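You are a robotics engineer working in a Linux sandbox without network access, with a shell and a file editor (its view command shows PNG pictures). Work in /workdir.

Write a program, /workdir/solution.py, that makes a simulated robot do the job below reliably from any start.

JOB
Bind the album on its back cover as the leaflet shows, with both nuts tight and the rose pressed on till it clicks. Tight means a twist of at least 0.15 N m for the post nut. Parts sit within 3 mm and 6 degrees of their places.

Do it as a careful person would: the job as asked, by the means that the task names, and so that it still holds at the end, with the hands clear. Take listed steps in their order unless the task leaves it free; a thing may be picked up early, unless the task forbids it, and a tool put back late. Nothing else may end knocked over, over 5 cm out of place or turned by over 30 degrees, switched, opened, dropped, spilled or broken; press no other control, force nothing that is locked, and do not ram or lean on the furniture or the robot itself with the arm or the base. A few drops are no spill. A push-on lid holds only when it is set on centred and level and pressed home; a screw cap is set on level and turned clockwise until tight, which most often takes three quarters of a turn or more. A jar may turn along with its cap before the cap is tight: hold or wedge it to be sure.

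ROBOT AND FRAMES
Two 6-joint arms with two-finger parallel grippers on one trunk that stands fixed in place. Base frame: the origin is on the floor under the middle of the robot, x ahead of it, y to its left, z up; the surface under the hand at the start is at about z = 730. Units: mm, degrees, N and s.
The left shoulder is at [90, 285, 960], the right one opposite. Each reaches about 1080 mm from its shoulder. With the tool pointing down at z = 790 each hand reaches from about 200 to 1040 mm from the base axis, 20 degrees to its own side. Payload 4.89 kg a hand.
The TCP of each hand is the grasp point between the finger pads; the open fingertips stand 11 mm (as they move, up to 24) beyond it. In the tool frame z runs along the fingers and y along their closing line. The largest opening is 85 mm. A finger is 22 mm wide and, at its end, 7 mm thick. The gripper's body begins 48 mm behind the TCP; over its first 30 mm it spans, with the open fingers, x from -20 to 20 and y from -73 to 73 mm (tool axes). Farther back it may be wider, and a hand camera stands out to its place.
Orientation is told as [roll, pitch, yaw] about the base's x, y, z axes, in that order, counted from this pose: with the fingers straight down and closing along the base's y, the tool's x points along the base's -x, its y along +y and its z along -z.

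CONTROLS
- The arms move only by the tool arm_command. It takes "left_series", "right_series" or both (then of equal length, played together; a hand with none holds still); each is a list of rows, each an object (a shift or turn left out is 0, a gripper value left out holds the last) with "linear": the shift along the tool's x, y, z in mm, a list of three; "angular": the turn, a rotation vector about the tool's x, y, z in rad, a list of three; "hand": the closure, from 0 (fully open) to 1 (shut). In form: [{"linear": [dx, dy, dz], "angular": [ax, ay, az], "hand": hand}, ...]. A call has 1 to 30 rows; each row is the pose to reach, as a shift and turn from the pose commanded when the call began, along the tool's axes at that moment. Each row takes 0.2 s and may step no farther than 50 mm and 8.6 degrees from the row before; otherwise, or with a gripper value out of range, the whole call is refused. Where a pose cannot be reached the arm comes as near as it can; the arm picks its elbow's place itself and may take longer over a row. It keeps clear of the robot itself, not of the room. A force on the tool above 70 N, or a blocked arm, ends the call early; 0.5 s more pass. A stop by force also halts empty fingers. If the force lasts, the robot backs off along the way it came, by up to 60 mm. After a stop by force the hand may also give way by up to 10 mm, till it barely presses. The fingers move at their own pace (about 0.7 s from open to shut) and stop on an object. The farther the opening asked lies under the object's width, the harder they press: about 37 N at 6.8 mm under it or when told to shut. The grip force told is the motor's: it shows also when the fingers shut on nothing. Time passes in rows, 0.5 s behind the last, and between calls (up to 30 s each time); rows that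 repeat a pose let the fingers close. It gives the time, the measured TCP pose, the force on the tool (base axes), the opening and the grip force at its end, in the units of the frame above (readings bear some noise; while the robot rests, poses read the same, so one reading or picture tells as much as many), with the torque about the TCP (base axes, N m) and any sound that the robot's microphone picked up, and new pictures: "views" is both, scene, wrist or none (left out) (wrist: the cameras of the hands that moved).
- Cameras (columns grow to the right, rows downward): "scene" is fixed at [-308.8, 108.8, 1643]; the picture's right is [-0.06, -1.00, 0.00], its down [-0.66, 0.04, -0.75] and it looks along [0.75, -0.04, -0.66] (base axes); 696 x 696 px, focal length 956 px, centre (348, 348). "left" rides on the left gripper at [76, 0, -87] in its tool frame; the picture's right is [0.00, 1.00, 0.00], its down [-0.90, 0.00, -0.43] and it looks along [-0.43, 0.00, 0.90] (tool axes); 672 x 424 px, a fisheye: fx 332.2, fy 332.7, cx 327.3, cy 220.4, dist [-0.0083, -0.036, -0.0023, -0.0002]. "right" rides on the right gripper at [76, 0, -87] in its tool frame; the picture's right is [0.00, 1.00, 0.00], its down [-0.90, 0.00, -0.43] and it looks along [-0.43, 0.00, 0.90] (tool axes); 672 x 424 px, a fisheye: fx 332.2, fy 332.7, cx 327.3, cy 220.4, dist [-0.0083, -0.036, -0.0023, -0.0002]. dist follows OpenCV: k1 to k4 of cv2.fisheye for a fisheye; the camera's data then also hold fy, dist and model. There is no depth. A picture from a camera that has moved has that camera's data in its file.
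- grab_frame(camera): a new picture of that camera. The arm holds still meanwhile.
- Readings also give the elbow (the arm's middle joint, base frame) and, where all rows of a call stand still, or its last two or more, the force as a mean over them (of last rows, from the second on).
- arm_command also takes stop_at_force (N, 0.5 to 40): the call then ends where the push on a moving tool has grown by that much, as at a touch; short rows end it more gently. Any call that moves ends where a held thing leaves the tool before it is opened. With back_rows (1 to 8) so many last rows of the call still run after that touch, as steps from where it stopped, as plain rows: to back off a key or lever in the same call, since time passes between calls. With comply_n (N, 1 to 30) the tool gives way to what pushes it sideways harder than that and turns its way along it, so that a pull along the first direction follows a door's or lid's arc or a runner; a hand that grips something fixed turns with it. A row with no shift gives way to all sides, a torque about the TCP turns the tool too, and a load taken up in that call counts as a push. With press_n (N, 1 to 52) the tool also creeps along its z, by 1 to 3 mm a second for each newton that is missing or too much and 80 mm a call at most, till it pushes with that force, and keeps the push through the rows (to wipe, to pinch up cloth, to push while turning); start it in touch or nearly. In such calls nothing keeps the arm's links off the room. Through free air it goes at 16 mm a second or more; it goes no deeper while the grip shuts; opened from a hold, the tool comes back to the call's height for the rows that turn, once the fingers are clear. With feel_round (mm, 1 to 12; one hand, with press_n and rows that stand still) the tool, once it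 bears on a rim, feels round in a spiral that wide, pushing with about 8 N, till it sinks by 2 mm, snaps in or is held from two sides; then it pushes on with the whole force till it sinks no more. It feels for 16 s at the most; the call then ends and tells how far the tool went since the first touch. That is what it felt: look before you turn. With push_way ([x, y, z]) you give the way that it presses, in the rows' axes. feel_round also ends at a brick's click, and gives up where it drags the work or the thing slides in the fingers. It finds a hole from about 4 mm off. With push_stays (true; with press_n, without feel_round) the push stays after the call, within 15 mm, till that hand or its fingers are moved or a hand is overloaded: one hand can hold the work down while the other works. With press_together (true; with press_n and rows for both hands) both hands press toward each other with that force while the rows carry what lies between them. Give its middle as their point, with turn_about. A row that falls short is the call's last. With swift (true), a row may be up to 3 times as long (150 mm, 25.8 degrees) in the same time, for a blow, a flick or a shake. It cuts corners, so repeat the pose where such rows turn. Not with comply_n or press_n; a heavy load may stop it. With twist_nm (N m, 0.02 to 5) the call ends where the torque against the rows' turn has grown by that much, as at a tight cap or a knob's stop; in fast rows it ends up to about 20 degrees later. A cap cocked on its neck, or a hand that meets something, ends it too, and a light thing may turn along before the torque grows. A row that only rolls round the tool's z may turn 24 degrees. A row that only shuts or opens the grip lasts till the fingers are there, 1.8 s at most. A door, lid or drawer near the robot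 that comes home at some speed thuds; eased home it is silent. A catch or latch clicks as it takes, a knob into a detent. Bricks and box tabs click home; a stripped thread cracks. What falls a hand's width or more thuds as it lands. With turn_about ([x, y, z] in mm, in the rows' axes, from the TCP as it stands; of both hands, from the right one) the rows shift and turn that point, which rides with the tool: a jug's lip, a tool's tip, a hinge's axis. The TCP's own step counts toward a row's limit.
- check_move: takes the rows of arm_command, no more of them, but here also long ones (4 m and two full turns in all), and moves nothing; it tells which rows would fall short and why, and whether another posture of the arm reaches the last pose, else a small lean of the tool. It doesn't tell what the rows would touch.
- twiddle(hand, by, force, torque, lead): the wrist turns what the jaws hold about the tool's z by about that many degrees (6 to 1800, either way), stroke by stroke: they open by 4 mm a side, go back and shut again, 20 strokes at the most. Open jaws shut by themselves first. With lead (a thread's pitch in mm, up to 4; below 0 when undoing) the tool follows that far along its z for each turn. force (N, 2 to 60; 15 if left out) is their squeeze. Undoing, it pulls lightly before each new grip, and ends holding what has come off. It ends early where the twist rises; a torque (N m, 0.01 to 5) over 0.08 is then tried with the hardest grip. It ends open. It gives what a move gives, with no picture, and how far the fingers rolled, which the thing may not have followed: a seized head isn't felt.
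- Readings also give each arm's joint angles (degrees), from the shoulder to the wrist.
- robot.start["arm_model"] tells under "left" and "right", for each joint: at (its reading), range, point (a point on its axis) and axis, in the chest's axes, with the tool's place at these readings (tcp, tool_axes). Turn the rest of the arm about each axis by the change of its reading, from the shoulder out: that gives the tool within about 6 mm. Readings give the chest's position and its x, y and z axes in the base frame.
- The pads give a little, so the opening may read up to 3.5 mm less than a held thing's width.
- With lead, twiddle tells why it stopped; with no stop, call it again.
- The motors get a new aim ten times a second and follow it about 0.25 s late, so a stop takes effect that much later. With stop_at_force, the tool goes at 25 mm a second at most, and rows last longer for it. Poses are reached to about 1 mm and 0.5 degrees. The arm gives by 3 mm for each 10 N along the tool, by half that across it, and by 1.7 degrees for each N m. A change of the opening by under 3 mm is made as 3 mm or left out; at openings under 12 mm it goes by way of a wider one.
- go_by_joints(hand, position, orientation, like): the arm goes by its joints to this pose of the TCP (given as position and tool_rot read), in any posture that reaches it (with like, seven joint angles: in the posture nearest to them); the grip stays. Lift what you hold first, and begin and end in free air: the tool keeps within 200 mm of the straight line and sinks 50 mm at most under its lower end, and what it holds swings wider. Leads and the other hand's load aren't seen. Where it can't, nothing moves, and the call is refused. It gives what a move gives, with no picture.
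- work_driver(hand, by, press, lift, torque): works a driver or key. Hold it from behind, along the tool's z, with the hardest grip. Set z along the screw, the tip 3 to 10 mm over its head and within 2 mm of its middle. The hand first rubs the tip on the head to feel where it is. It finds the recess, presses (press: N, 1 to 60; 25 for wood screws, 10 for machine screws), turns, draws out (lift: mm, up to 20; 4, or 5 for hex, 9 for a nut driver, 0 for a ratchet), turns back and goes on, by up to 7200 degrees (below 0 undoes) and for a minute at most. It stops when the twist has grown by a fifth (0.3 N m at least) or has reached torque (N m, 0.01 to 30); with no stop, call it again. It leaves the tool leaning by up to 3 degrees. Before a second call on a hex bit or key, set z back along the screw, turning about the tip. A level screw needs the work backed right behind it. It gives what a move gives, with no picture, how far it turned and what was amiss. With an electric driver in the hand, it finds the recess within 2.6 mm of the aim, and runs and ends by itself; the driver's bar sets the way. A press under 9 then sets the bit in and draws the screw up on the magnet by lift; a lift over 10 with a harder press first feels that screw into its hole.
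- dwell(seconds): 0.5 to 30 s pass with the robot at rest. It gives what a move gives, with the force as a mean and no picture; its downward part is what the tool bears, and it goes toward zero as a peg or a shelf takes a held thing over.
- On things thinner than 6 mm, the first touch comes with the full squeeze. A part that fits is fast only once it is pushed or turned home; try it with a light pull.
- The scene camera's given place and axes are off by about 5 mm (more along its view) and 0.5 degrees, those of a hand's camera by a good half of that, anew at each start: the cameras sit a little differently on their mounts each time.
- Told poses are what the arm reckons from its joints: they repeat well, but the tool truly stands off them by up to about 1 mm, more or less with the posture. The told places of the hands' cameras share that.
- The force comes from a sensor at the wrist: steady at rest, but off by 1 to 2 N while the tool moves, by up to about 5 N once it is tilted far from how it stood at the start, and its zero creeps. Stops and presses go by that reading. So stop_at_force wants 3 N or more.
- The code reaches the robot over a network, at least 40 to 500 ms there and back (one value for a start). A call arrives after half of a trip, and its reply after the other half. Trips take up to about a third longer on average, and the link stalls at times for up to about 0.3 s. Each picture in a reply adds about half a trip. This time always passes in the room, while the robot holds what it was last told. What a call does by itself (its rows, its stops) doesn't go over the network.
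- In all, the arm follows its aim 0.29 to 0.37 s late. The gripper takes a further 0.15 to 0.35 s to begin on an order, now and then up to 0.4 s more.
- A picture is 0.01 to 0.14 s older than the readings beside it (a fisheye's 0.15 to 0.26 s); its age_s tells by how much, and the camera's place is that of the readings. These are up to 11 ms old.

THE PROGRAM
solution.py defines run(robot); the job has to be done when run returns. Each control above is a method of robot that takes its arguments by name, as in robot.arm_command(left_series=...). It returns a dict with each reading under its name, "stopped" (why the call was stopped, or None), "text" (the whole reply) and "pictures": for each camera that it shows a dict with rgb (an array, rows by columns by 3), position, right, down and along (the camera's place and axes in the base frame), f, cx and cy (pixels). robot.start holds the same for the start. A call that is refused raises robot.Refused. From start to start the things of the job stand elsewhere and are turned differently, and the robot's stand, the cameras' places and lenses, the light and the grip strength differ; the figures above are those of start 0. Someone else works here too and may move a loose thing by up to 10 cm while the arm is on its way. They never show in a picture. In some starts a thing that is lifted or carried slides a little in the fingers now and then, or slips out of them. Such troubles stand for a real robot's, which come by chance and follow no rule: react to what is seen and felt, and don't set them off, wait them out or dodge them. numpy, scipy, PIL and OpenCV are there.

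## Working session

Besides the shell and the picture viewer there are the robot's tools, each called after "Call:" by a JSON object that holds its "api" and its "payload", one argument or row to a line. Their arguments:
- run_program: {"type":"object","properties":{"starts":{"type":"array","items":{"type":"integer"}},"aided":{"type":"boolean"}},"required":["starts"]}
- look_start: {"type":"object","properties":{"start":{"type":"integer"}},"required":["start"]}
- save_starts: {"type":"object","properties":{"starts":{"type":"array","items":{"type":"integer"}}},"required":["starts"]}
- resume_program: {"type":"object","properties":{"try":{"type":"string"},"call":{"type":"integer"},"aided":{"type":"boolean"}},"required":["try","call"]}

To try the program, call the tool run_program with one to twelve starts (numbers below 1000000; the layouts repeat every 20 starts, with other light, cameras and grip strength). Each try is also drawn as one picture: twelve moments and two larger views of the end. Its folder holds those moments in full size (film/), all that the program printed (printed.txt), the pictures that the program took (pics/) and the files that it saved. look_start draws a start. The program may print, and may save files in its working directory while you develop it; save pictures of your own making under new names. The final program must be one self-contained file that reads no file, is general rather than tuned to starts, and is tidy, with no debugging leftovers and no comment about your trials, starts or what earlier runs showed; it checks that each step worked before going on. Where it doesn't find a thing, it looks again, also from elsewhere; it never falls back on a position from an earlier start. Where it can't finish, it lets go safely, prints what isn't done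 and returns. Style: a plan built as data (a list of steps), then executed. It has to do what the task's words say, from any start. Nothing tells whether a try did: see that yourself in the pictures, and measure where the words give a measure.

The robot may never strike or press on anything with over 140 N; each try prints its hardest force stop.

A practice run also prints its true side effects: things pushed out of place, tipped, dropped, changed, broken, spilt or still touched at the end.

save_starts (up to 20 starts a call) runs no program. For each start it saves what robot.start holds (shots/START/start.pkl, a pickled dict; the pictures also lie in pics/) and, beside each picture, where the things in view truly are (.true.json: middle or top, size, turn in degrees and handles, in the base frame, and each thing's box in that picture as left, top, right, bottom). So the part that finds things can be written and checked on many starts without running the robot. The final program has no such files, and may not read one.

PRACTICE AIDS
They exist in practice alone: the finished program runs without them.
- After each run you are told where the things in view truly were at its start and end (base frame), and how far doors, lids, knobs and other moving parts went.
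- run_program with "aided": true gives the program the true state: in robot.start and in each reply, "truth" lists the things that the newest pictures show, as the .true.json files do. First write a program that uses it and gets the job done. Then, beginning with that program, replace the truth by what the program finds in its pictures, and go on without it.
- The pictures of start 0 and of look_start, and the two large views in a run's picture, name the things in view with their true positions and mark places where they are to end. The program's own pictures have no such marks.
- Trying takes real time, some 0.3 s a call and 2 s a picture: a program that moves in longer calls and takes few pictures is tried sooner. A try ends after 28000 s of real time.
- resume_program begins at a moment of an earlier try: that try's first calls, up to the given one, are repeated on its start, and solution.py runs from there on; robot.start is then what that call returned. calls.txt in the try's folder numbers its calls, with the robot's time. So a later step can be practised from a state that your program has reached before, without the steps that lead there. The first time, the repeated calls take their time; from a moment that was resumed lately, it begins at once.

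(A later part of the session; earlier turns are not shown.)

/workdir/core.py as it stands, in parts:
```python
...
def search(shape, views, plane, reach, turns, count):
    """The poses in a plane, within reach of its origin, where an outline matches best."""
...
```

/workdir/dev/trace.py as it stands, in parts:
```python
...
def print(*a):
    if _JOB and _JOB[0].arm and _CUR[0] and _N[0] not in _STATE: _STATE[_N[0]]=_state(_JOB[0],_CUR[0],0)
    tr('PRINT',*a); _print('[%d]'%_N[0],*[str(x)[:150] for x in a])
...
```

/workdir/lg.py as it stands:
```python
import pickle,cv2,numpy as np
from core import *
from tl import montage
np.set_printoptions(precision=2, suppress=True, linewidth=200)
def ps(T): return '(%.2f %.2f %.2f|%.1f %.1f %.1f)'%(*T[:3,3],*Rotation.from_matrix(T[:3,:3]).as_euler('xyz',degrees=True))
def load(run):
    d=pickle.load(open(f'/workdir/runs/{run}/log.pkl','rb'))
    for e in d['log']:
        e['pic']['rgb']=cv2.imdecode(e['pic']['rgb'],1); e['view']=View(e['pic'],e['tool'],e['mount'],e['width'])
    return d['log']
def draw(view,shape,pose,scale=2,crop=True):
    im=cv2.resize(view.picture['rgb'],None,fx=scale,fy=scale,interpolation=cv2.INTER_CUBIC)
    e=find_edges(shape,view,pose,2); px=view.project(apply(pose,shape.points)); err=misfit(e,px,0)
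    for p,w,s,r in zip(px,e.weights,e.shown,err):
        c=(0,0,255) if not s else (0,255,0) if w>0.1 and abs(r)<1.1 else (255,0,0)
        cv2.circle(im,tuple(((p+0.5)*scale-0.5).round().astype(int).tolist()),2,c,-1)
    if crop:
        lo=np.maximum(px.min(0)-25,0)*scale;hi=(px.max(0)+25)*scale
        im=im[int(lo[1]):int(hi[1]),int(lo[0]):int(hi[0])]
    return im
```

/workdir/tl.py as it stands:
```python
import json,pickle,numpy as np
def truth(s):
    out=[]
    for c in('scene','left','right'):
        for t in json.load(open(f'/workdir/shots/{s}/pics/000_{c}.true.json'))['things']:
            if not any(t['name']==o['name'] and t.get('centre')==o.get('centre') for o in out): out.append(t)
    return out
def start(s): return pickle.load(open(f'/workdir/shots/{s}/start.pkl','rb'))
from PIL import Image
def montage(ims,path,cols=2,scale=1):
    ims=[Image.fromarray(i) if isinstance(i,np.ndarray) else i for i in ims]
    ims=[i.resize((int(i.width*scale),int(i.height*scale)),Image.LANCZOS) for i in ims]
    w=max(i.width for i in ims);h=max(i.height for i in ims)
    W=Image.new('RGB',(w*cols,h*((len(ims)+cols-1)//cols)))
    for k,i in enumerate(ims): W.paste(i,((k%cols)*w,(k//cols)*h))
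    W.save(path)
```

```bash
cd /workdir; cat > w <<'EOF'
#!/bin/sh
echo "== $1"; ./tr $1 ${4:-140} | awk -F'[][]' -v a=$2 -v b=$3 '$2>=a && $2<=b'
EOF
chmod +x w; grep -c "TEST DROP" runs/030_start*/trace.txt | tr '\n' ' '; ./w 030_start2 255 272; ./w 030_start0 398 412; ./w 030_start5 228 256; ./tr 030_start7 140 | grep -E "DONE|PRINT|LOOKFOR|EXAMINE|spine|tipped" | tail -42; cat > /tmp/p.py <<'EOF'
from lg import *
ims=[]
for s,ns in ((2,(265,271)),(0,(403,412)),(5,(240,246))):
    L=[e for e in load(f'030_start{s}') if ns[0]<=e['n']<=ns[1]]
    print([e['n'] for e in L]); ims+=[e['pic']['rgb'] for e in L[:2]]
montage(ims,'/workdir/v/a.png',2,1)
EOF
./py /tmp/p.py
```

```text
runs/030_start0/trace.txt:4 runs/030_start10/trace.txt:9 runs/030_start11/trace.txt:9 runs/030_start14/trace.txt:7 runs/030_start2/trace.txt:3 runs/030_start5/trace.txt:4 runs/030_start7/trace.txt:8 runs/030_start8/trace.txt:5 == 030_start2
[256]   lifted (890.80 -134.20 838.90|-179.7 -0.1 -95.6) 19.8
[257]   hold (0.55 0.23 -17.27|-0.2 -0.3 -90.4) s0.95 w 19.8 F [ 0.2 -0.5 -0.1] at (144.91 85.49 81.43|-0.3 -0.6 39.1)
[259] PRINT put on the third spacer: TEST DROP
[264] LOOKFOR spacer (-57.15 1.28 82.84|-0.2 0.1 -0.2) -> (-27.98 12.60 33.45|0.2 -0.9 6.7)
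[265] CHOOSE spacer right direct (0.00 0.00 -16.50|0.0 0.0 -90.0)
[267]   follow True (717.06 -62.10 773.35|0.0 0.0 -38.5) s0.99
[270]   follow True (717.05 -62.11 773.34|0.0 0.0 -38.5) s0.95
[271]   >  {saf: 6} [717.1, -62.5, 797.5] [-0.3, -0.3, 2.2] [0.08, -0.01, -0.02] 29.1 [' touch']
[271] PRINT put on the third spacer: the fingers met something over the spacer
== 030_start0
[401]   felt ((-57, 0), 38.199999999999996) 45.20
[401]   spine -4.0
[407] LOOKFOR front cover (0.61 -0.17 72.73|0.1 -0.1 -0.2) -> None
== 030_start5
[228]   follow True (342.74 -644.76 745.38|0.0 0.0 -76.3) s1.00
[231]   lifted (342.10 -644.80 838.90|-179.9 0.0 -166.3) 20.0
[232]   hold (-0.13 0.21 -16.62|-0.4 0.1 -90.0) s0.99 w 20.0 F [-0.2  0.2 -0.8] at (115.47 -108.47 82.08|-0.4 0.0 13.7)
[234] PRINT put on the third spacer: TEST DROP
[239] LOOKFOR spacer (17.09 -46.53 82.88|0.0 0.2 5.8) -> (53.46 -72.97 22.77|19.3 -2.1 8.4)
[240] CHOOSE spacer right direct (0.00 0.00 -16.50|0.0 0.0 -90.0)
[242]   follow True (377.12 -582.56 764.21|18.4 -2.5 -81.7) s0.85
[245]   follow False (377.12 -582.56 764.21|18.4 -2.5 -81.7) s0.45
[249] LOOKFOR spacer (53.38 -73.38 24.01|18.4 -2.5 8.3) -> (53.39 -73.07 22.70|19.3 -2.5 8.4)
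[250] CHOOSE spacer right direct (0.00 0.00 -16.50|0.0 0.0 -90.0)
[252]   follow True (377.19 -582.49 764.25|18.4 -0.5 -81.1) s0.84
[255]   follow False (377.19 -582.49 764.25|18.4 -0.5 -81.1) s0.45
[323] DONE put on the blue page t 557.6
[333] PRINT put on the fourth spacer: TEST DROP
[339] LOOKFOR spacer (-149.76 -89.83 65.39|0.3 -0.2 177.0) -> (-149.41 -90.23 4.34|-0.2 -0.2 177.1)
[364]   spine -0.7
[364] DONE put on the fourth spacer t 623.4
[376] PRINT put on the front cover: TEST DROP
[381] LOOKFOR front cover (30.92 -103.77 73.61|0.9 0.3 12.0) -> (38.42 -128.72 -1.87|-0.6 -0.2 13.4)
[409]   spine -0.6
[409] DONE put on the front cover t 694.1
[421] PRINT screw on the first nut: TEST DROP
[426] LOOKFOR nut (-165.63 -67.97 84.50|0.1 0.3 -26.2) -> (-192.41 -93.08 8.17|0.2 -0.3 -0.0)
[437] EXAMINE nut [ 407.31 -287.63  748.47] ('(407.29 -288.13 748.66|0.0 -0.0 0.7)', (0.016459685493957366))
[505] DONE screw on the first nut t 1005.4
[517] PRINT screw on the second nut: TEST DROP
[522] LOOKFOR nut (-158.18 -116.11 85.21|0.2 0.2 -16.3) -> None
[532] EXAMINE nut [ 270.25 -224.01  745.3 ] False
[544] EXAMINE nut [ 347.66 -300.75  745.3 ] ('(343.39 -301.83 748.26|161.2 90.0 0.0)', (90.0))
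[563]   tipped [ 470.39 -279.99  743.3 ]
[575] EXAMINE nut [ 470.39 -279.99  743.3 ] ('(469.04 -276.53 748.25|0.8 -0.8 -3.0)', (1.1545534054629392))
[700] PRINT screw on the second nut: the nut does not go on
[750] PRINT screw on the second nut: the nut is not on its post
[754] LOOKFOR nut (-57.00 -31.00 61.35|0.0 0.0 -0.0) -> None
[765] EXAMINE nut [ 431.71 -486.7   745.3 ] False
[776] EXAMINE nut [ 281.04 -511.08  745.3 ] False
[797] EXAMINE nut [ 432.02 -485.8   745.3 ] False
[828] EXAMINE nut [ 330.61 -668.29  745.3 ] False
[839] EXAMINE nut [ 270.92 -277.08  745.3 ] False
[850] EXAMINE nut [ 275.9  -415.94  745.3 ] False
[850] PRINT screw on the second nut: no loose nut is to be seen
[871] EXAMINE nut [ 431.82 -485.39  745.3 ] False
[902] EXAMINE nut [ 271.   -416.64  745.3 ] False
[913] EXAMINE nut [ 272.94 -279.41  745.3 ] False
[924] EXAMINE nut [ 568.67 -463.77  745.3 ] False
[924] PRINT screw on the second nut: no loose nut is to be seen
[945] EXAMINE nut [ 432.3  -486.58  745.3 ] False
[976] EXAMINE nut [ 330.93 -667.99  745.3 ] False
[986] EXAMINE nut [266.05 -94.89 745.3 ] False
[998] EXAMINE nut [ 271.21 -415.56  745.3 ] False
[1009] EXAMINE nut [ 271.96 -280.29  745.3 ] False
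[1009] PRINT screw on the second nut: no loose nut is to be seen
[1009] PRINT Not done: screw on the second nut; press on the rose
[1011] DONE take the hands away t 1982.1
[267, 270]
[403, 405, 407, 409, 411]
[242, 245]
```

View /workdir/v/a.png

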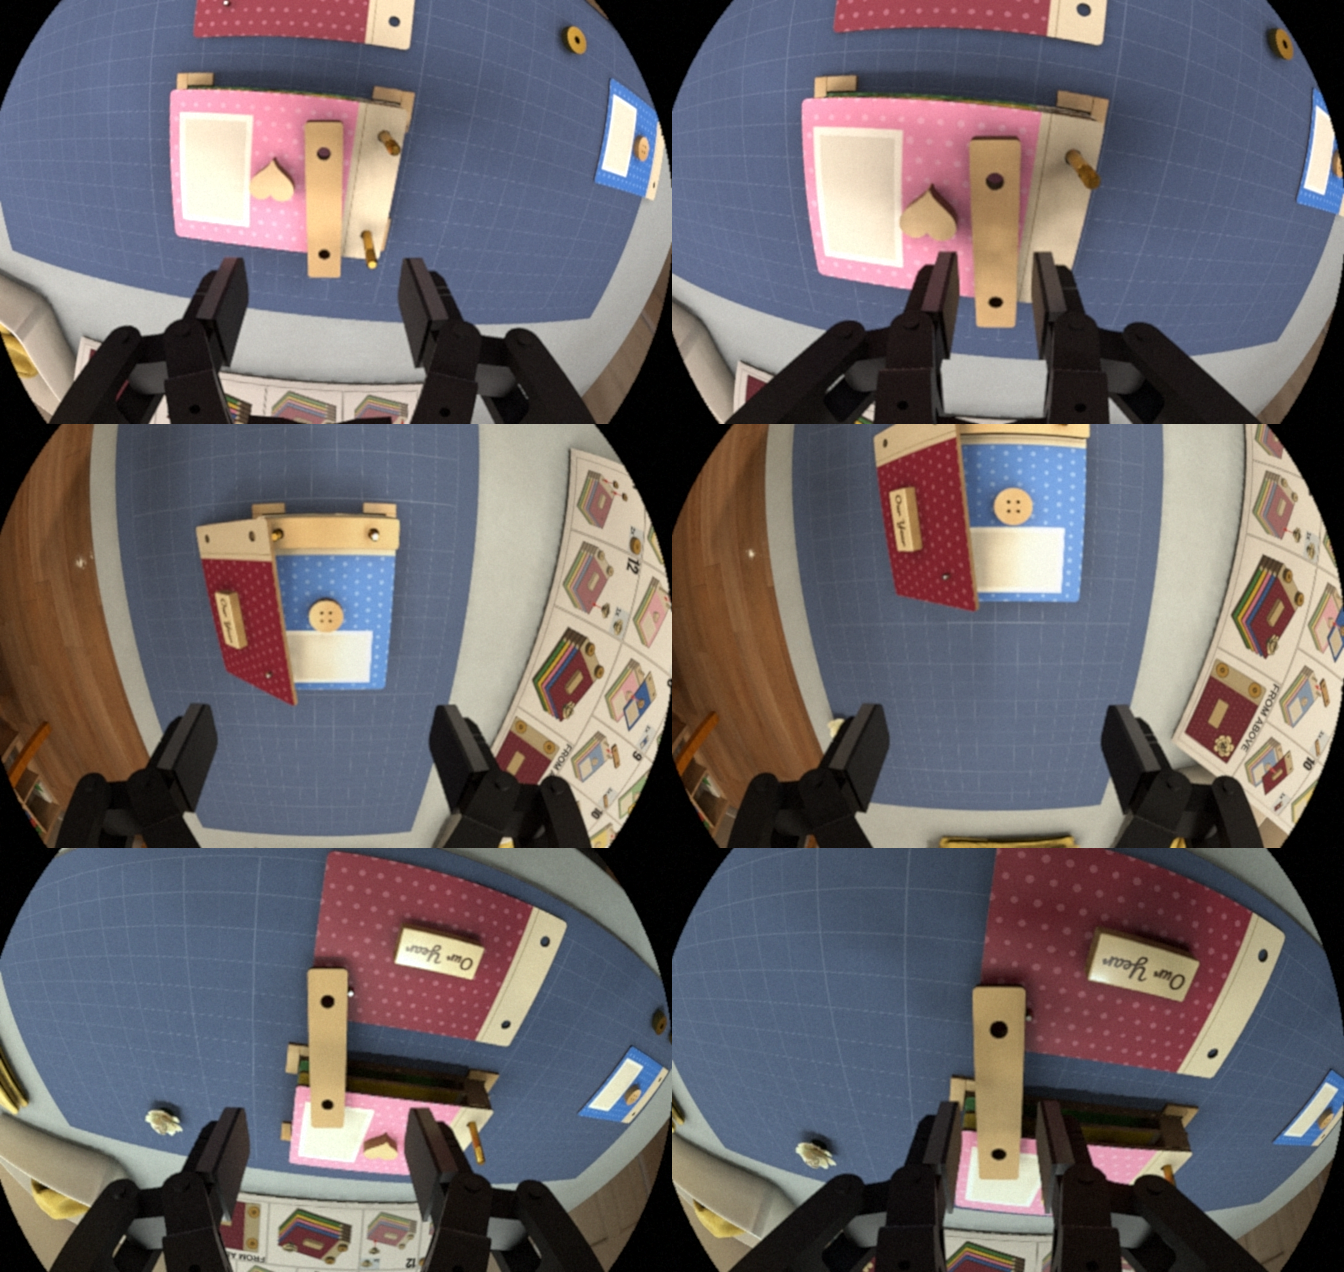

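```bash
cd /workdir; ./w 030_start7 440 510 130 | grep -v follow; ./w 030_start7 545 625 130; ./w 030_start10 415 437 130; cat > /tmp/p.py <<'EOF'
from lg import *
L=load('030_start7')
print([e['n'] for e in L if 440<e['n']<625])
EOF
./py /tmp/p.py
```

```text
== 030_start7
[447]   lifted (407.10 -288.80 839.90|-179.8 -0.2 164.7) 21.1
[448]   hold (0.11 -0.23 -14.40|-0.0 -0.3 0.3) s1.00 w 21.1 F [-0.5 -0.7 -0.3] at (-190.95 -93.28 85.00|-0.2 -0.2 75.0)
[450]   hold (-2.03 -0.28 -14.41|-0.0 -0.3 1.6) s0.81 w 21.1 F [ 0.3 -0.2 -0.3] at (-57.63 29.23 78.70|-0.0 -0.1 76.3)
[454]   lined (-0.01 0.54 -0.09|0.1 0.4 0.3)
[455]   >  {saf: 5} [533.6, -422.7, 827.6] [-0.4, -0.9, -0.2] [0.11, -0.06, 0.02] 21.1 [' touch']
[456]   >  {'press_n': 8, 'comply_n': 2} [533.5, -422.6, 824.2] [-2.2, -0.1, 7.6] [0.06, 0.02, 0.01] 21.1 []
[458]   hold (-2.17 -0.34 -14.40|-0.0 -0.3 4.5) s0.81 w 21.1 F [-0.5 -0.4  0.4] at (-57.61 30.57 69.63|0.1 0.4 78.2)
[460]   hold (-2.29 -0.34 -14.41|0.0 -0.3 10.9) s0.83 w 21.1 F [ 0.2 -1.  -2.7] at (-56.97 31.15 77.29|-0.1 -0.3 81.1)
[462]   lined (-0.19 0.21 0.39|0.1 -0.2 0.0)
[463]   >  {saf: 5} [533.7, -423.3, 828.2] [0.3, -0.6, 0.7] [0.08, 0.04, 0.04] 21.1 [' touch']
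[464]   >  {'press_n': 8, 'comply_n': 2} [533.9, -423.4, 828.1] [-1.8, -0.9, 7.9] [0.2, 0.03, 0.02] 21.1 []
[466]   hold (0.30 -0.30 -17.68|0.1 -0.2 10.9) s0.91 w 21.1 F [ 0.1 -1.2  0.7] at (-56.05 33.55 70.22|0.1 -0.2 75.0)
[468]   hold (0.28 -0.29 -17.68|0.3 -0.2 10.9) s0.91 w 21.1 F [ 0.2 -0.8 -2.7] at (-56.66 31.24 76.82|0.3 -0.2 75.0)
[471]   lined (-0.32 -0.03 -0.38|-0.1 -0.1 0.0)
[472]   >  {saf: 5} [531.4, -421.2, 827.9] [-0.2, -1.1, 1.7] [0.14, 0.01, 0.04] 21.1 [' touch']
[473]   >  {'press_n': 8, 'comply_n': 2} [531.6, -421.3, 827.8] [-1.9, -1.0, 8.9] [0.16, 0.02, 0.01] 21.1 []
[475]   hold (0.25 -0.26 -17.68|0.4 -0.1 10.9) s0.89 w 21.1 F [-0.2 -1.6  0.8] at (-58.15 31.12 69.92|-0.2 0.1 75.0)
[477]   hold (0.24 -0.25 -17.68|0.4 -0.1 10.9) s0.89 w 21.1 F [ 0.  -0.3 -2.5] at (-57.56 30.79 78.02|0.2 -0.1 74.9)
[478]   lined (0.18 -0.05 0.42|-0.0 -0.1 -0.1)
[479]   >  {saf: 5} [531.8, -421.7, 828.2] [-0.2, -0.5, -1.6] [0.09, -0.02, 0.05] 21.1 [' touch']
[480]   >  {'press_n': 8, 'comply_n': 2} [532.2, -421.8, 828.1] [-1.4, -0.4, 5.0] [0.08, 0.01, 0.01] 21.1 []
[482]   hold (0.23 -0.25 -17.69|0.4 -0.0 10.9) s0.89 w 21.1 F [-0.5 -0.6  0.4] at (-57.61 31.67 70.12|-0.4 0.2 74.9)
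[484]   hold (0.21 -0.29 -17.68|0.4 -0.1 10.9) s0.89 w 21.1 F [ 0.2 -0.4 -2.7] at (-57.66 31.86 77.12|0.3 -0.1 74.9)
[486]   lined (-0.22 -0.16 -0.18|0.1 -0.0 -0.1)
[487]   >  {saf: 5} [532.7, -423.0, 826.1] [-0.4, -1.0, -3.2] [0.14, -0.12, -0.01] 21.1 [' touch']
[488]   >  {'press_n': 8, 'comply_n': 2} [533.4, -422.7, 825.3] [1.7, 0.4, 4.1] [0.16, -0.19, 0.02] 21.1 []
[490]   hold (0.33 -0.26 -17.67|0.4 0.1 5.2) s0.91 w 21.1 F [ 1.6 -2.2  2.9] at (-56.96 32.62 67.43|-0.6 0.7 69.3)
[493]   nut height 7.55 s0.93
[495]   > twiddle  [532.1, -423.8, 820.3] [-0.5, -0.7, 0.0] [0.09, -0.06, 0.01] 33.6 ['fingers rolled: 900.0', 'strokes: 7']
[497]   nut height 6.62 s0.84
[499]   > twiddle  [532.1, -423.7, 818.9] [-0.1, -0.9, 0.1] [0.12, 0.0, 0.0] 32.4 ['fingers rolled: 900.0', 'strokes: 7']
[501]   nut height 2.51 s0.84
[503]   > twiddle  [530.8, -423.9, 817.4] [0.5, -1.3, -0.6] [0.19, 0.08, 0.01] 32.9 ['fingers rolled: 379.0', 'strokes: 5', 'stopp
[505]   nut height 1.61 s0.89
[505] DONE screw on the first nut t 1005.4
[506] CHOOSE nut right direct (0.00 0.00 -14.50|0.0 0.0 -90.0)
== 030_start7
[554]   lifted (345.10 -301.90 838.80|-179.7 -0.1 -161.6) 21.1
[561]   >  {saf: 5} [458.4, -268.8, 760.2] [-1.0, -1.5, 0.4] [0.1, 0.01, 0.24] 21.1 [' touch']
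[563]   tipped [ 470.39 -279.99  743.3 ]
[575] EXAMINE nut [ 470.39 -279.99  743.3 ] ('(469.04 -276.53 748.25|0.8 -0.8 -3.0)', (1.1545534054629392))
[576] CHOOSE nut right direct (0.00 0.00 -14.50|0.0 0.0 0.0)
[578]   follow True (469.25 -276.24 748.80|0.0 -0.0 -7.7) s1.00
[581]   follow True (469.26 -276.53 748.80|-0.0 -0.0 -10.9) s1.00
[584]   lifted (468.40 -276.80 838.90|179.7 0.0 169.1) 21.6
[585]   hold (0.59 -0.23 -14.90|-0.2 0.0 0.0) s0.98 w 21.6 F [ 0.6 -1.1 -0.2] at (-202.94 -31.43 83.80|0.1 0.0 79.1)
[587]   hold (0.59 -0.22 -14.90|-0.4 0.1 -0.1) s0.86 w 21.6 F [-0.2 -0.4  0.2] at (-56.76 -30.59 80.40|-0.7 0.1 75.2)
[588]   lined (0.24 0.05 -0.60|0.3 -0.2 -0.2)
[589]   >  {saf: 5} [468.9, -422.7, 825.4] [0.4, -0.7, 1.0] [0.05, 0.03, 0.0] 21.6 [' touch']
[590]   >  {'press_n': 8, 'comply_n': 2} [469.0, -422.7, 825.3] [-0.9, -0.4, 6.7] [0.05, 0.05, 0.0] 21.6 []
[592]   hold (0.75 -0.17 -14.91|-0.5 0.3 -5.6) s0.73 w 21.6 F [ 0.2 -0.5  0.8] at (-57.06 -30.59 70.19|0.1 0.0 69.3)
[594]   hold (1.05 -0.14 -14.91|-0.7 0.5 -17.6) s0.70 w 21.6 F [ 0.2 -1.1 -0.5] at (-57.57 -30.28 77.80|-0.2 0.3 62.9)
[595]   lined (-0.13 -0.14 0.20|-0.2 0.3 -0.3)
[596]   >  {saf: 5} [468.0, -423.2, 825.6] [0.3, -1.1, 0.9] [0.2, 0.03, 0.01] 21.1 [' touch']
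[597]   >  {'press_n': 8, 'comply_n': 2} [468.2, -423.2, 825.5] [-1.3, -0.8, 8.6] [0.19, 0.11, -0.01] 21.1 []
[599]   hold (0.78 -0.17 -14.90|-0.7 0.8 -10.5) s0.74 w 21.1 F [ 0.2 -1.9  1. ] at (-56.87 -31.38 70.41|0.2 0.4 82.1)
[601]   hold (7.68 -0.72 -15.03|-0.7 0.9 -10.5) s0.63 w 21.1 F [ 0.3 -0.6 -2.6] at (-55.79 -24.57 77.03|-0.1 -0.2 75.3)
[602]   lined (-0.06 0.13 0.30|-0.1 0.0 -0.1)
[603]   >  {saf: 5} [461.5, -420.6, 826.6] [0.0, -0.3, 0.1] [0.05, -0.03, 0.0] 21.1 [' touch']
[604]   >  {'press_n': 8, 'comply_n': 2} [461.8, -420.7, 826.5] [-1.6, -0.2, 8.1] [0.1, 0.05, -0.02] 21.1 []
[606]   hold (0.80 -0.23 -14.91|-0.9 1.0 -19.1) s0.72 w 21.1 F [ 0.  -0.5  0.5] at (-59.12 -37.54 71.40|-0.1 0.2 66.2)
[608]   hold (6.19 -2.90 -14.98|-0.9 1.2 -19.1) s0.72 w 21.6 F [-2.2  0.8 -0.7] at (-55.42 -26.09 77.39|-0.1 0.5 74.9)
[610]   lined (-0.03 -0.13 -0.40|-0.1 -0.3 0.1)
[611]   >  {saf: 5} [463.2, -420.7, 826.7] [-0.1, -0.9, 0.6] [0.06, -0.04, -0.05] 21.6 [' touch']
[612]   >  {'press_n': 8, 'comply_n': 2} [463.4, -420.8, 826.6] [-1.6, -0.6, 8.5] [0.12, 0.04, -0.05] 21.6 []
[614]   hold (-0.07 -0.25 -14.85|-0.9 1.5 -14.6) s0.79 w 21.6 F [ 0.1 -1.3  0.5] at (-59.00 -36.79 71.56|-0.1 0.2 80.2)
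[616]   hold (6.98 -0.48 -15.03|-0.9 1.6 -14.5) s0.64 w 21.6 F [-1.1  1.5 -0.8] at (-58.23 -22.85 77.14|0.2 0.5 74.7)
[619]   lined (0.08 -0.24 -0.28|0.2 -0.2 0.2)
[620]   >  {saf: 5} [462.1, -422.7, 827.1] [0.2, -0.8, -2.0] [0.08, 0.08, 0.0] 21.1 [' touch']
[621]   >  {'press_n': 8, 'comply_n': 2} [462.5, -422.5, 826.8] [-1.3, -0.6, 5.6] [0.15, 0.06, -0.01] 21.1 []
[623]   hold (0.06 -0.26 -14.80|-0.9 2.0 -9.4) s0.70 w 21.1 F [-0.1 -1.2  0.5] at (-57.41 -37.32 71.81|0.2 0.1 80.2)
[625]   hold (6.55 -1.03 -15.00|-0.9 2.1 -9.4) s0.64 w 21.1 F [-1.7  2.6 -1.3] at (-56.42 -24.32 76.80|-0.1 0.5 75.0)
== 030_start10
[415]   hold (-0.11 -0.00 -18.07|-2.0 -0.4 -89.9) s0.83 w 20.0 F [-0.5  0.  -1.1] at (-56.77 -1.22 74.93|0.2 0.0 0.0)
[417]   lined (-0.31 -0.11 -0.07|-0.3 -0.1 0.0)
[419]   hold (-0.09 0.01 -18.23|-1.9 -0.2 -89.9) s0.84 w 20.0 F [-0.6  0.  -1.1] at (-57.96 -0.34 60.98|0.3 0.3 0.0)
[420]   >  {saf: 7} [687.5, -51.7, 814.8] [-0.9, 0.1, -1.0] [0.06, -0.07, 0.03] 20.0 [' touch']
[421]   hold (-0.10 0.03 -18.06|-2.2 -0.1 -89.9) s0.79 w 20.0 F [-1.  -0.2 -0.8] at (-57.33 0.14 56.45|0.0 0.4 0.0)
[423]   >  {saf: 7} [686.9, -51.8, 814.8] [-0.4, -0.4, -0.4] [0.14, -0.06, 0.0] 20.0 [' touch']
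[424]   hold (0.06 0.02 -18.42|-1.9 0.0 -89.9) s0.82 w 20.0 F [-0.1  0.  -0.8] at (-57.52 -0.24 55.80|0.1 0.0 -0.0)
[426]   >  {saf: 10} [687.3, -51.4, 814.9] [-1.4, 0.1, -1.0] [0.09, -0.05, 0.01] 20.0 [' touch']
[427]   hold (0.05 0.03 -18.39|-2.0 -0.0 -89.9) s0.77 w 20.0 F [-2.9  1.1 -0.7] at (-57.60 0.28 55.92|-0.1 0.2 0.0)
[429]   >  {saf: 13} [687.5, -51.6, 814.9] [-3.6, 1.1, -0.2] [0.16, -0.01, 0.0] 20.0 [' touch']
[430]   hold (0.03 0.04 -18.31|-2.1 0.1 -89.9) s0.77 w 20.0 F [-3.3  1.1 -0.5] at (-57.25 0.29 56.00|-0.1 0.1 -0.0)
[432]   >  {saf: 16} [687.3, -52.0, 814.8] [-2.0, 3.5, -0.2] [0.16, 0.01, 0.02] 20.0 [' touch']
[433]   hold (0.10 0.03 -18.29|-2.3 0.6 -89.9) s0.79 w 20.0 F [-2.1  3.2 -0.6] at (-57.03 -0.11 56.02|-0.2 0.6 0.1)
[435]   >  {saf: 20} [687.1, -51.8, 814.7] [-3.8, 1.1, -0.4] [0.12, -0.01, -0.03] 20.0 [' touch']
[436]   hold (0.05 -0.00 -18.03|-2.7 0.9 -89.9) s0.81 w 20.0 F [-1.7  3.2 -1.1] at (-57.10 -0.07 56.19|-0.3 0.3 0.1)
[437] PRINT put on the third spacer: the spacer sticks on the posts
[441, 444, 448, 450, 458, 460, 466, 468, 475, 477, 482, 484, 490, 493, 497, 501, 505, 508, 511, 515, 520, 522, 524, 526, 528, 530, 532, 535, 537, 539, 541, 544, 566, 568, 570, 572, 575, 578, 581, 585, 587, 592, 594, 599, 601, 606, 608, 614, 616, 623]
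```

```bash
cd /workdir && cat > /tmp/p.py <<'EOF'
import glob,re,numpy as np
np.set_printoptions(precision=1,suppress=True,linewidth=170)
num=lambda s:np.array([float(x) for x in re.findall(r'-?\d+\.?\d*',s)])
slides=[];nuts=[];sticks=[]
for f in sorted(glob.glob('runs/0*/trace.txt')):
    if int(f[5:8])<13: continue
    kind=None;prev=None;lines=open(f).read().split('\n');first=False;contact=False
    for i,l in enumerate(lines):
        m=re.search(r'CHOOSE (\w+)',l)
        if m: kind=m[1];prev=None;first=True
        if ' > ' in l or 'lined' in l: contact=True
        m=re.search(r'hold \((.*?)\) s(\S+) w (\S+) F \[(.*?)\] at \((.*?)\)',l)
        if m:
            h,s,F,at=num(m[1]),float(m[2]),num(m[4]),num(m[5])
            if prev is not None and not contact and np.linalg.norm((h-prev)[:3])>1.5: slides.append((f[5:-10],kind,(h-prev)[:5],s))
            if kind=='nut' and any('press_n' in x for x in lines[i-2:i]) and first and int(f[5:8])>=22:
                nuts.append((round(at[2],1))); first=False
            if kind=='spacer' and "'stop_at_force': 7" in lines[i-1] and int(f[5:8]) not in (25,29): sticks.append(round(at[2]))
            prev=h;contact=False
for s in slides: print(*s)
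print(sorted(map(float,nuts))); print(sorted(sticks))
EOF
python3 /tmp/p.py
```

```text
013_start43 spacer [-0.7  0.   1.5 -1.   0. ] 0.74
013_start46 yellow [ 0.  -0.   1.8  0.2 -3.3] 0.69
013_start49 yellow [-0.   0.3  2.  -0.2 -3. ] 0.6
013_start49 pink [-0.4 -0.2 -1.5  0.9  1.8] 0.65
015_start51 spacer [-0.9  0.1  1.8  1.2 -0.8] 0.76
015_start51 spacer [-0.8  0.2  1.5 -1.   0.3] 0.77
015_start52 yellow [-0.5  0.   1.4 -0.7 -0.6] 0.82
015_start54 green [ 0.1  0.1  2.2 -0.3 -2.8] 0.52
015_start54 pink [-0.1  0.2  1.5 -0.5 -3.5] 0.65
015_start54 spacer [-1.1  0.4  2.3  1.7  0.3] 0.66
015_start55 yellow [ 4.9 -0.2 -0.9  1.4  1.5] 0.71
015_start56 yellow [ 0.3 -1.5  1.8  1.  -5.7] 0.53
015_start56 spacer [-1.1  0.2  2.5  2.2 -2.1] 0.71
015_start56 spacer [-2.1 -0.4  4.   3.7 -0.6] 0.38
015_start57 spacer [-0.1 -0.  -1.6  0.2  0.1] 0.82
015_start57 spacer [-0.9 -0.   1.9  1.1 -0.5] 0.82
015_start59 spacer [ 0.7  0.1 -1.5 -1.3 -0.4] 0.72
015_start63 spacer [-1.   0.2  2.4  1.8  0.3] 0.71
015_start63 spacer [-0.9  0.1  2.3  1.7 -0.3] 0.73
022_start60 spacer [-1.1  0.3  2.6 -1.9  0.2] 0.62
022_start66 spacer [-0.7 -0.1  1.4  1.1  0.2] 0.8
022_start72 spacer [-1.   0.2  2.4 -1.7 -0.1] 0.73
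022_start77 pink [-0.1  0.  -2.   1.   2.4] 0.63
022_start81 green [ 0.2 -0.2  2.   0.5 -2.9] 0.7
022_start85 spacer [-1.4 -0.4  3.1  2.8 -0.2] 0.8
022_start85 pink [-6.1  0.1  0.2 -0.8 -1.7] 0.65
028_start102 spacer [-0.9 -0.2  1.9 -1.8  0.4] 0.85
028_start102 spacer [-0.7  0.   1.5  1.1 -0.7] 0.74
029_start11 pink [-0.5 -0.4  1.6 -0.6  1.9] 0.81
029_start14 pink [-3.9  0.1  0.9 -0.1 -1.3] 0.69
029_start16 spacer [-0.7  0.1  1.5  0.9 -0.4] 0.69
029_start3 spacer [ 1.   0.1 -2.   1.8  0. ] 0.75
029_start3 spacer [-0.8 -0.1  1.6  1.5  0.5] 0.85
029_start3 spacer [-1.3  0.3  2.6  2.2 -1.4] 0.65
029_start7 spacer [ 0.7  0.  -1.4 -1.2 -0.5] 0.71
029_start7 spacer [-0.6  0.2  1.5 -0.9  0.3] 0.68
029_start7 spacer [-0.8  0.2  1.6  1.3 -1.8] 0.63
029_start8 spacer [-0.7 -0.   1.4 -1.  -0.2] 0.75
030_start0 spacer [-1.1  0.5  2.5  1.8  1.5] 0.6
030_start0 spacer [-0.8  0.   1.5  1.1 -1.2] 0.85
030_start10 yellow [-0.7  0.  -2.1 -0.9  2.1] 0.85
030_start10 pink [-3.2  0.2 -0.4 -0.9 -1.2] 0.68
030_start10 pink [-1.2 -2.3 -1.4  0.5  4.1] 0.5
030_start11 spacer [-0.9  0.2  2.4  1.9  0.1] 0.7
030_start11 spacer [-0.7 -0.   1.7 -1.1  0.1] 0.81
030_start7 nut [-2.1 -0.1 -0.   0.   0. ] 0.81
030_start7 nut [ 6.9 -0.5 -0.1  0.   0.1] 0.63
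030_start7 nut [ 5.4 -2.7 -0.1  0.   0.2] 0.72
030_start7 nut [ 7.1 -0.2 -0.2  0.   0.1] 0.64
030_start7 nut [ 6.5 -0.8 -0.2  0.   0.1] 0.64
030_start7 nut [ 1.8  0.  -2.3  0.   0.1] 0.82
030_start7 nut [ 1.8 -0.  -2.4 -0.1  0.2] 0.82
030_start7 nut [ 6.2 -3.1 -0.1  0.   0.2] 0.71
030_start8 spacer [-0.7  0.   1.4 -1.   0.6] 0.78
[66.6, 66.9, 66.9, 66.9, 66.9, 66.9, 66.9, 67.0, 67.0, 67.0, 67.0, 67.1, 67.1, 67.1, 67.1, 67.1, 67.1, 67.1, 67.1, 67.1, 67.1, 67.2, 67.2, 67.2, 67.2, 67.2, 67.2, 67.2, 67.3, 67.3, 67.3, 67.4, 67.4, 67.4, 68.0, 69.6, 70.2, 70.5, 70.8]
[11, 11, 12, 13, 24, 34, 35, 35, 36, 36, 37, 37, 37, 38, 38, 38, 38, 39, 39, 45, 55, 56, 56, 56, 56, 56, 56, 56, 56, 56, 56, 56, 56, 56, 56, 56, 56, 56, 56, 56, 56, 57, 57, 57, 57, 57, 57, 58, 58, 58, 60, 61, 62]
```

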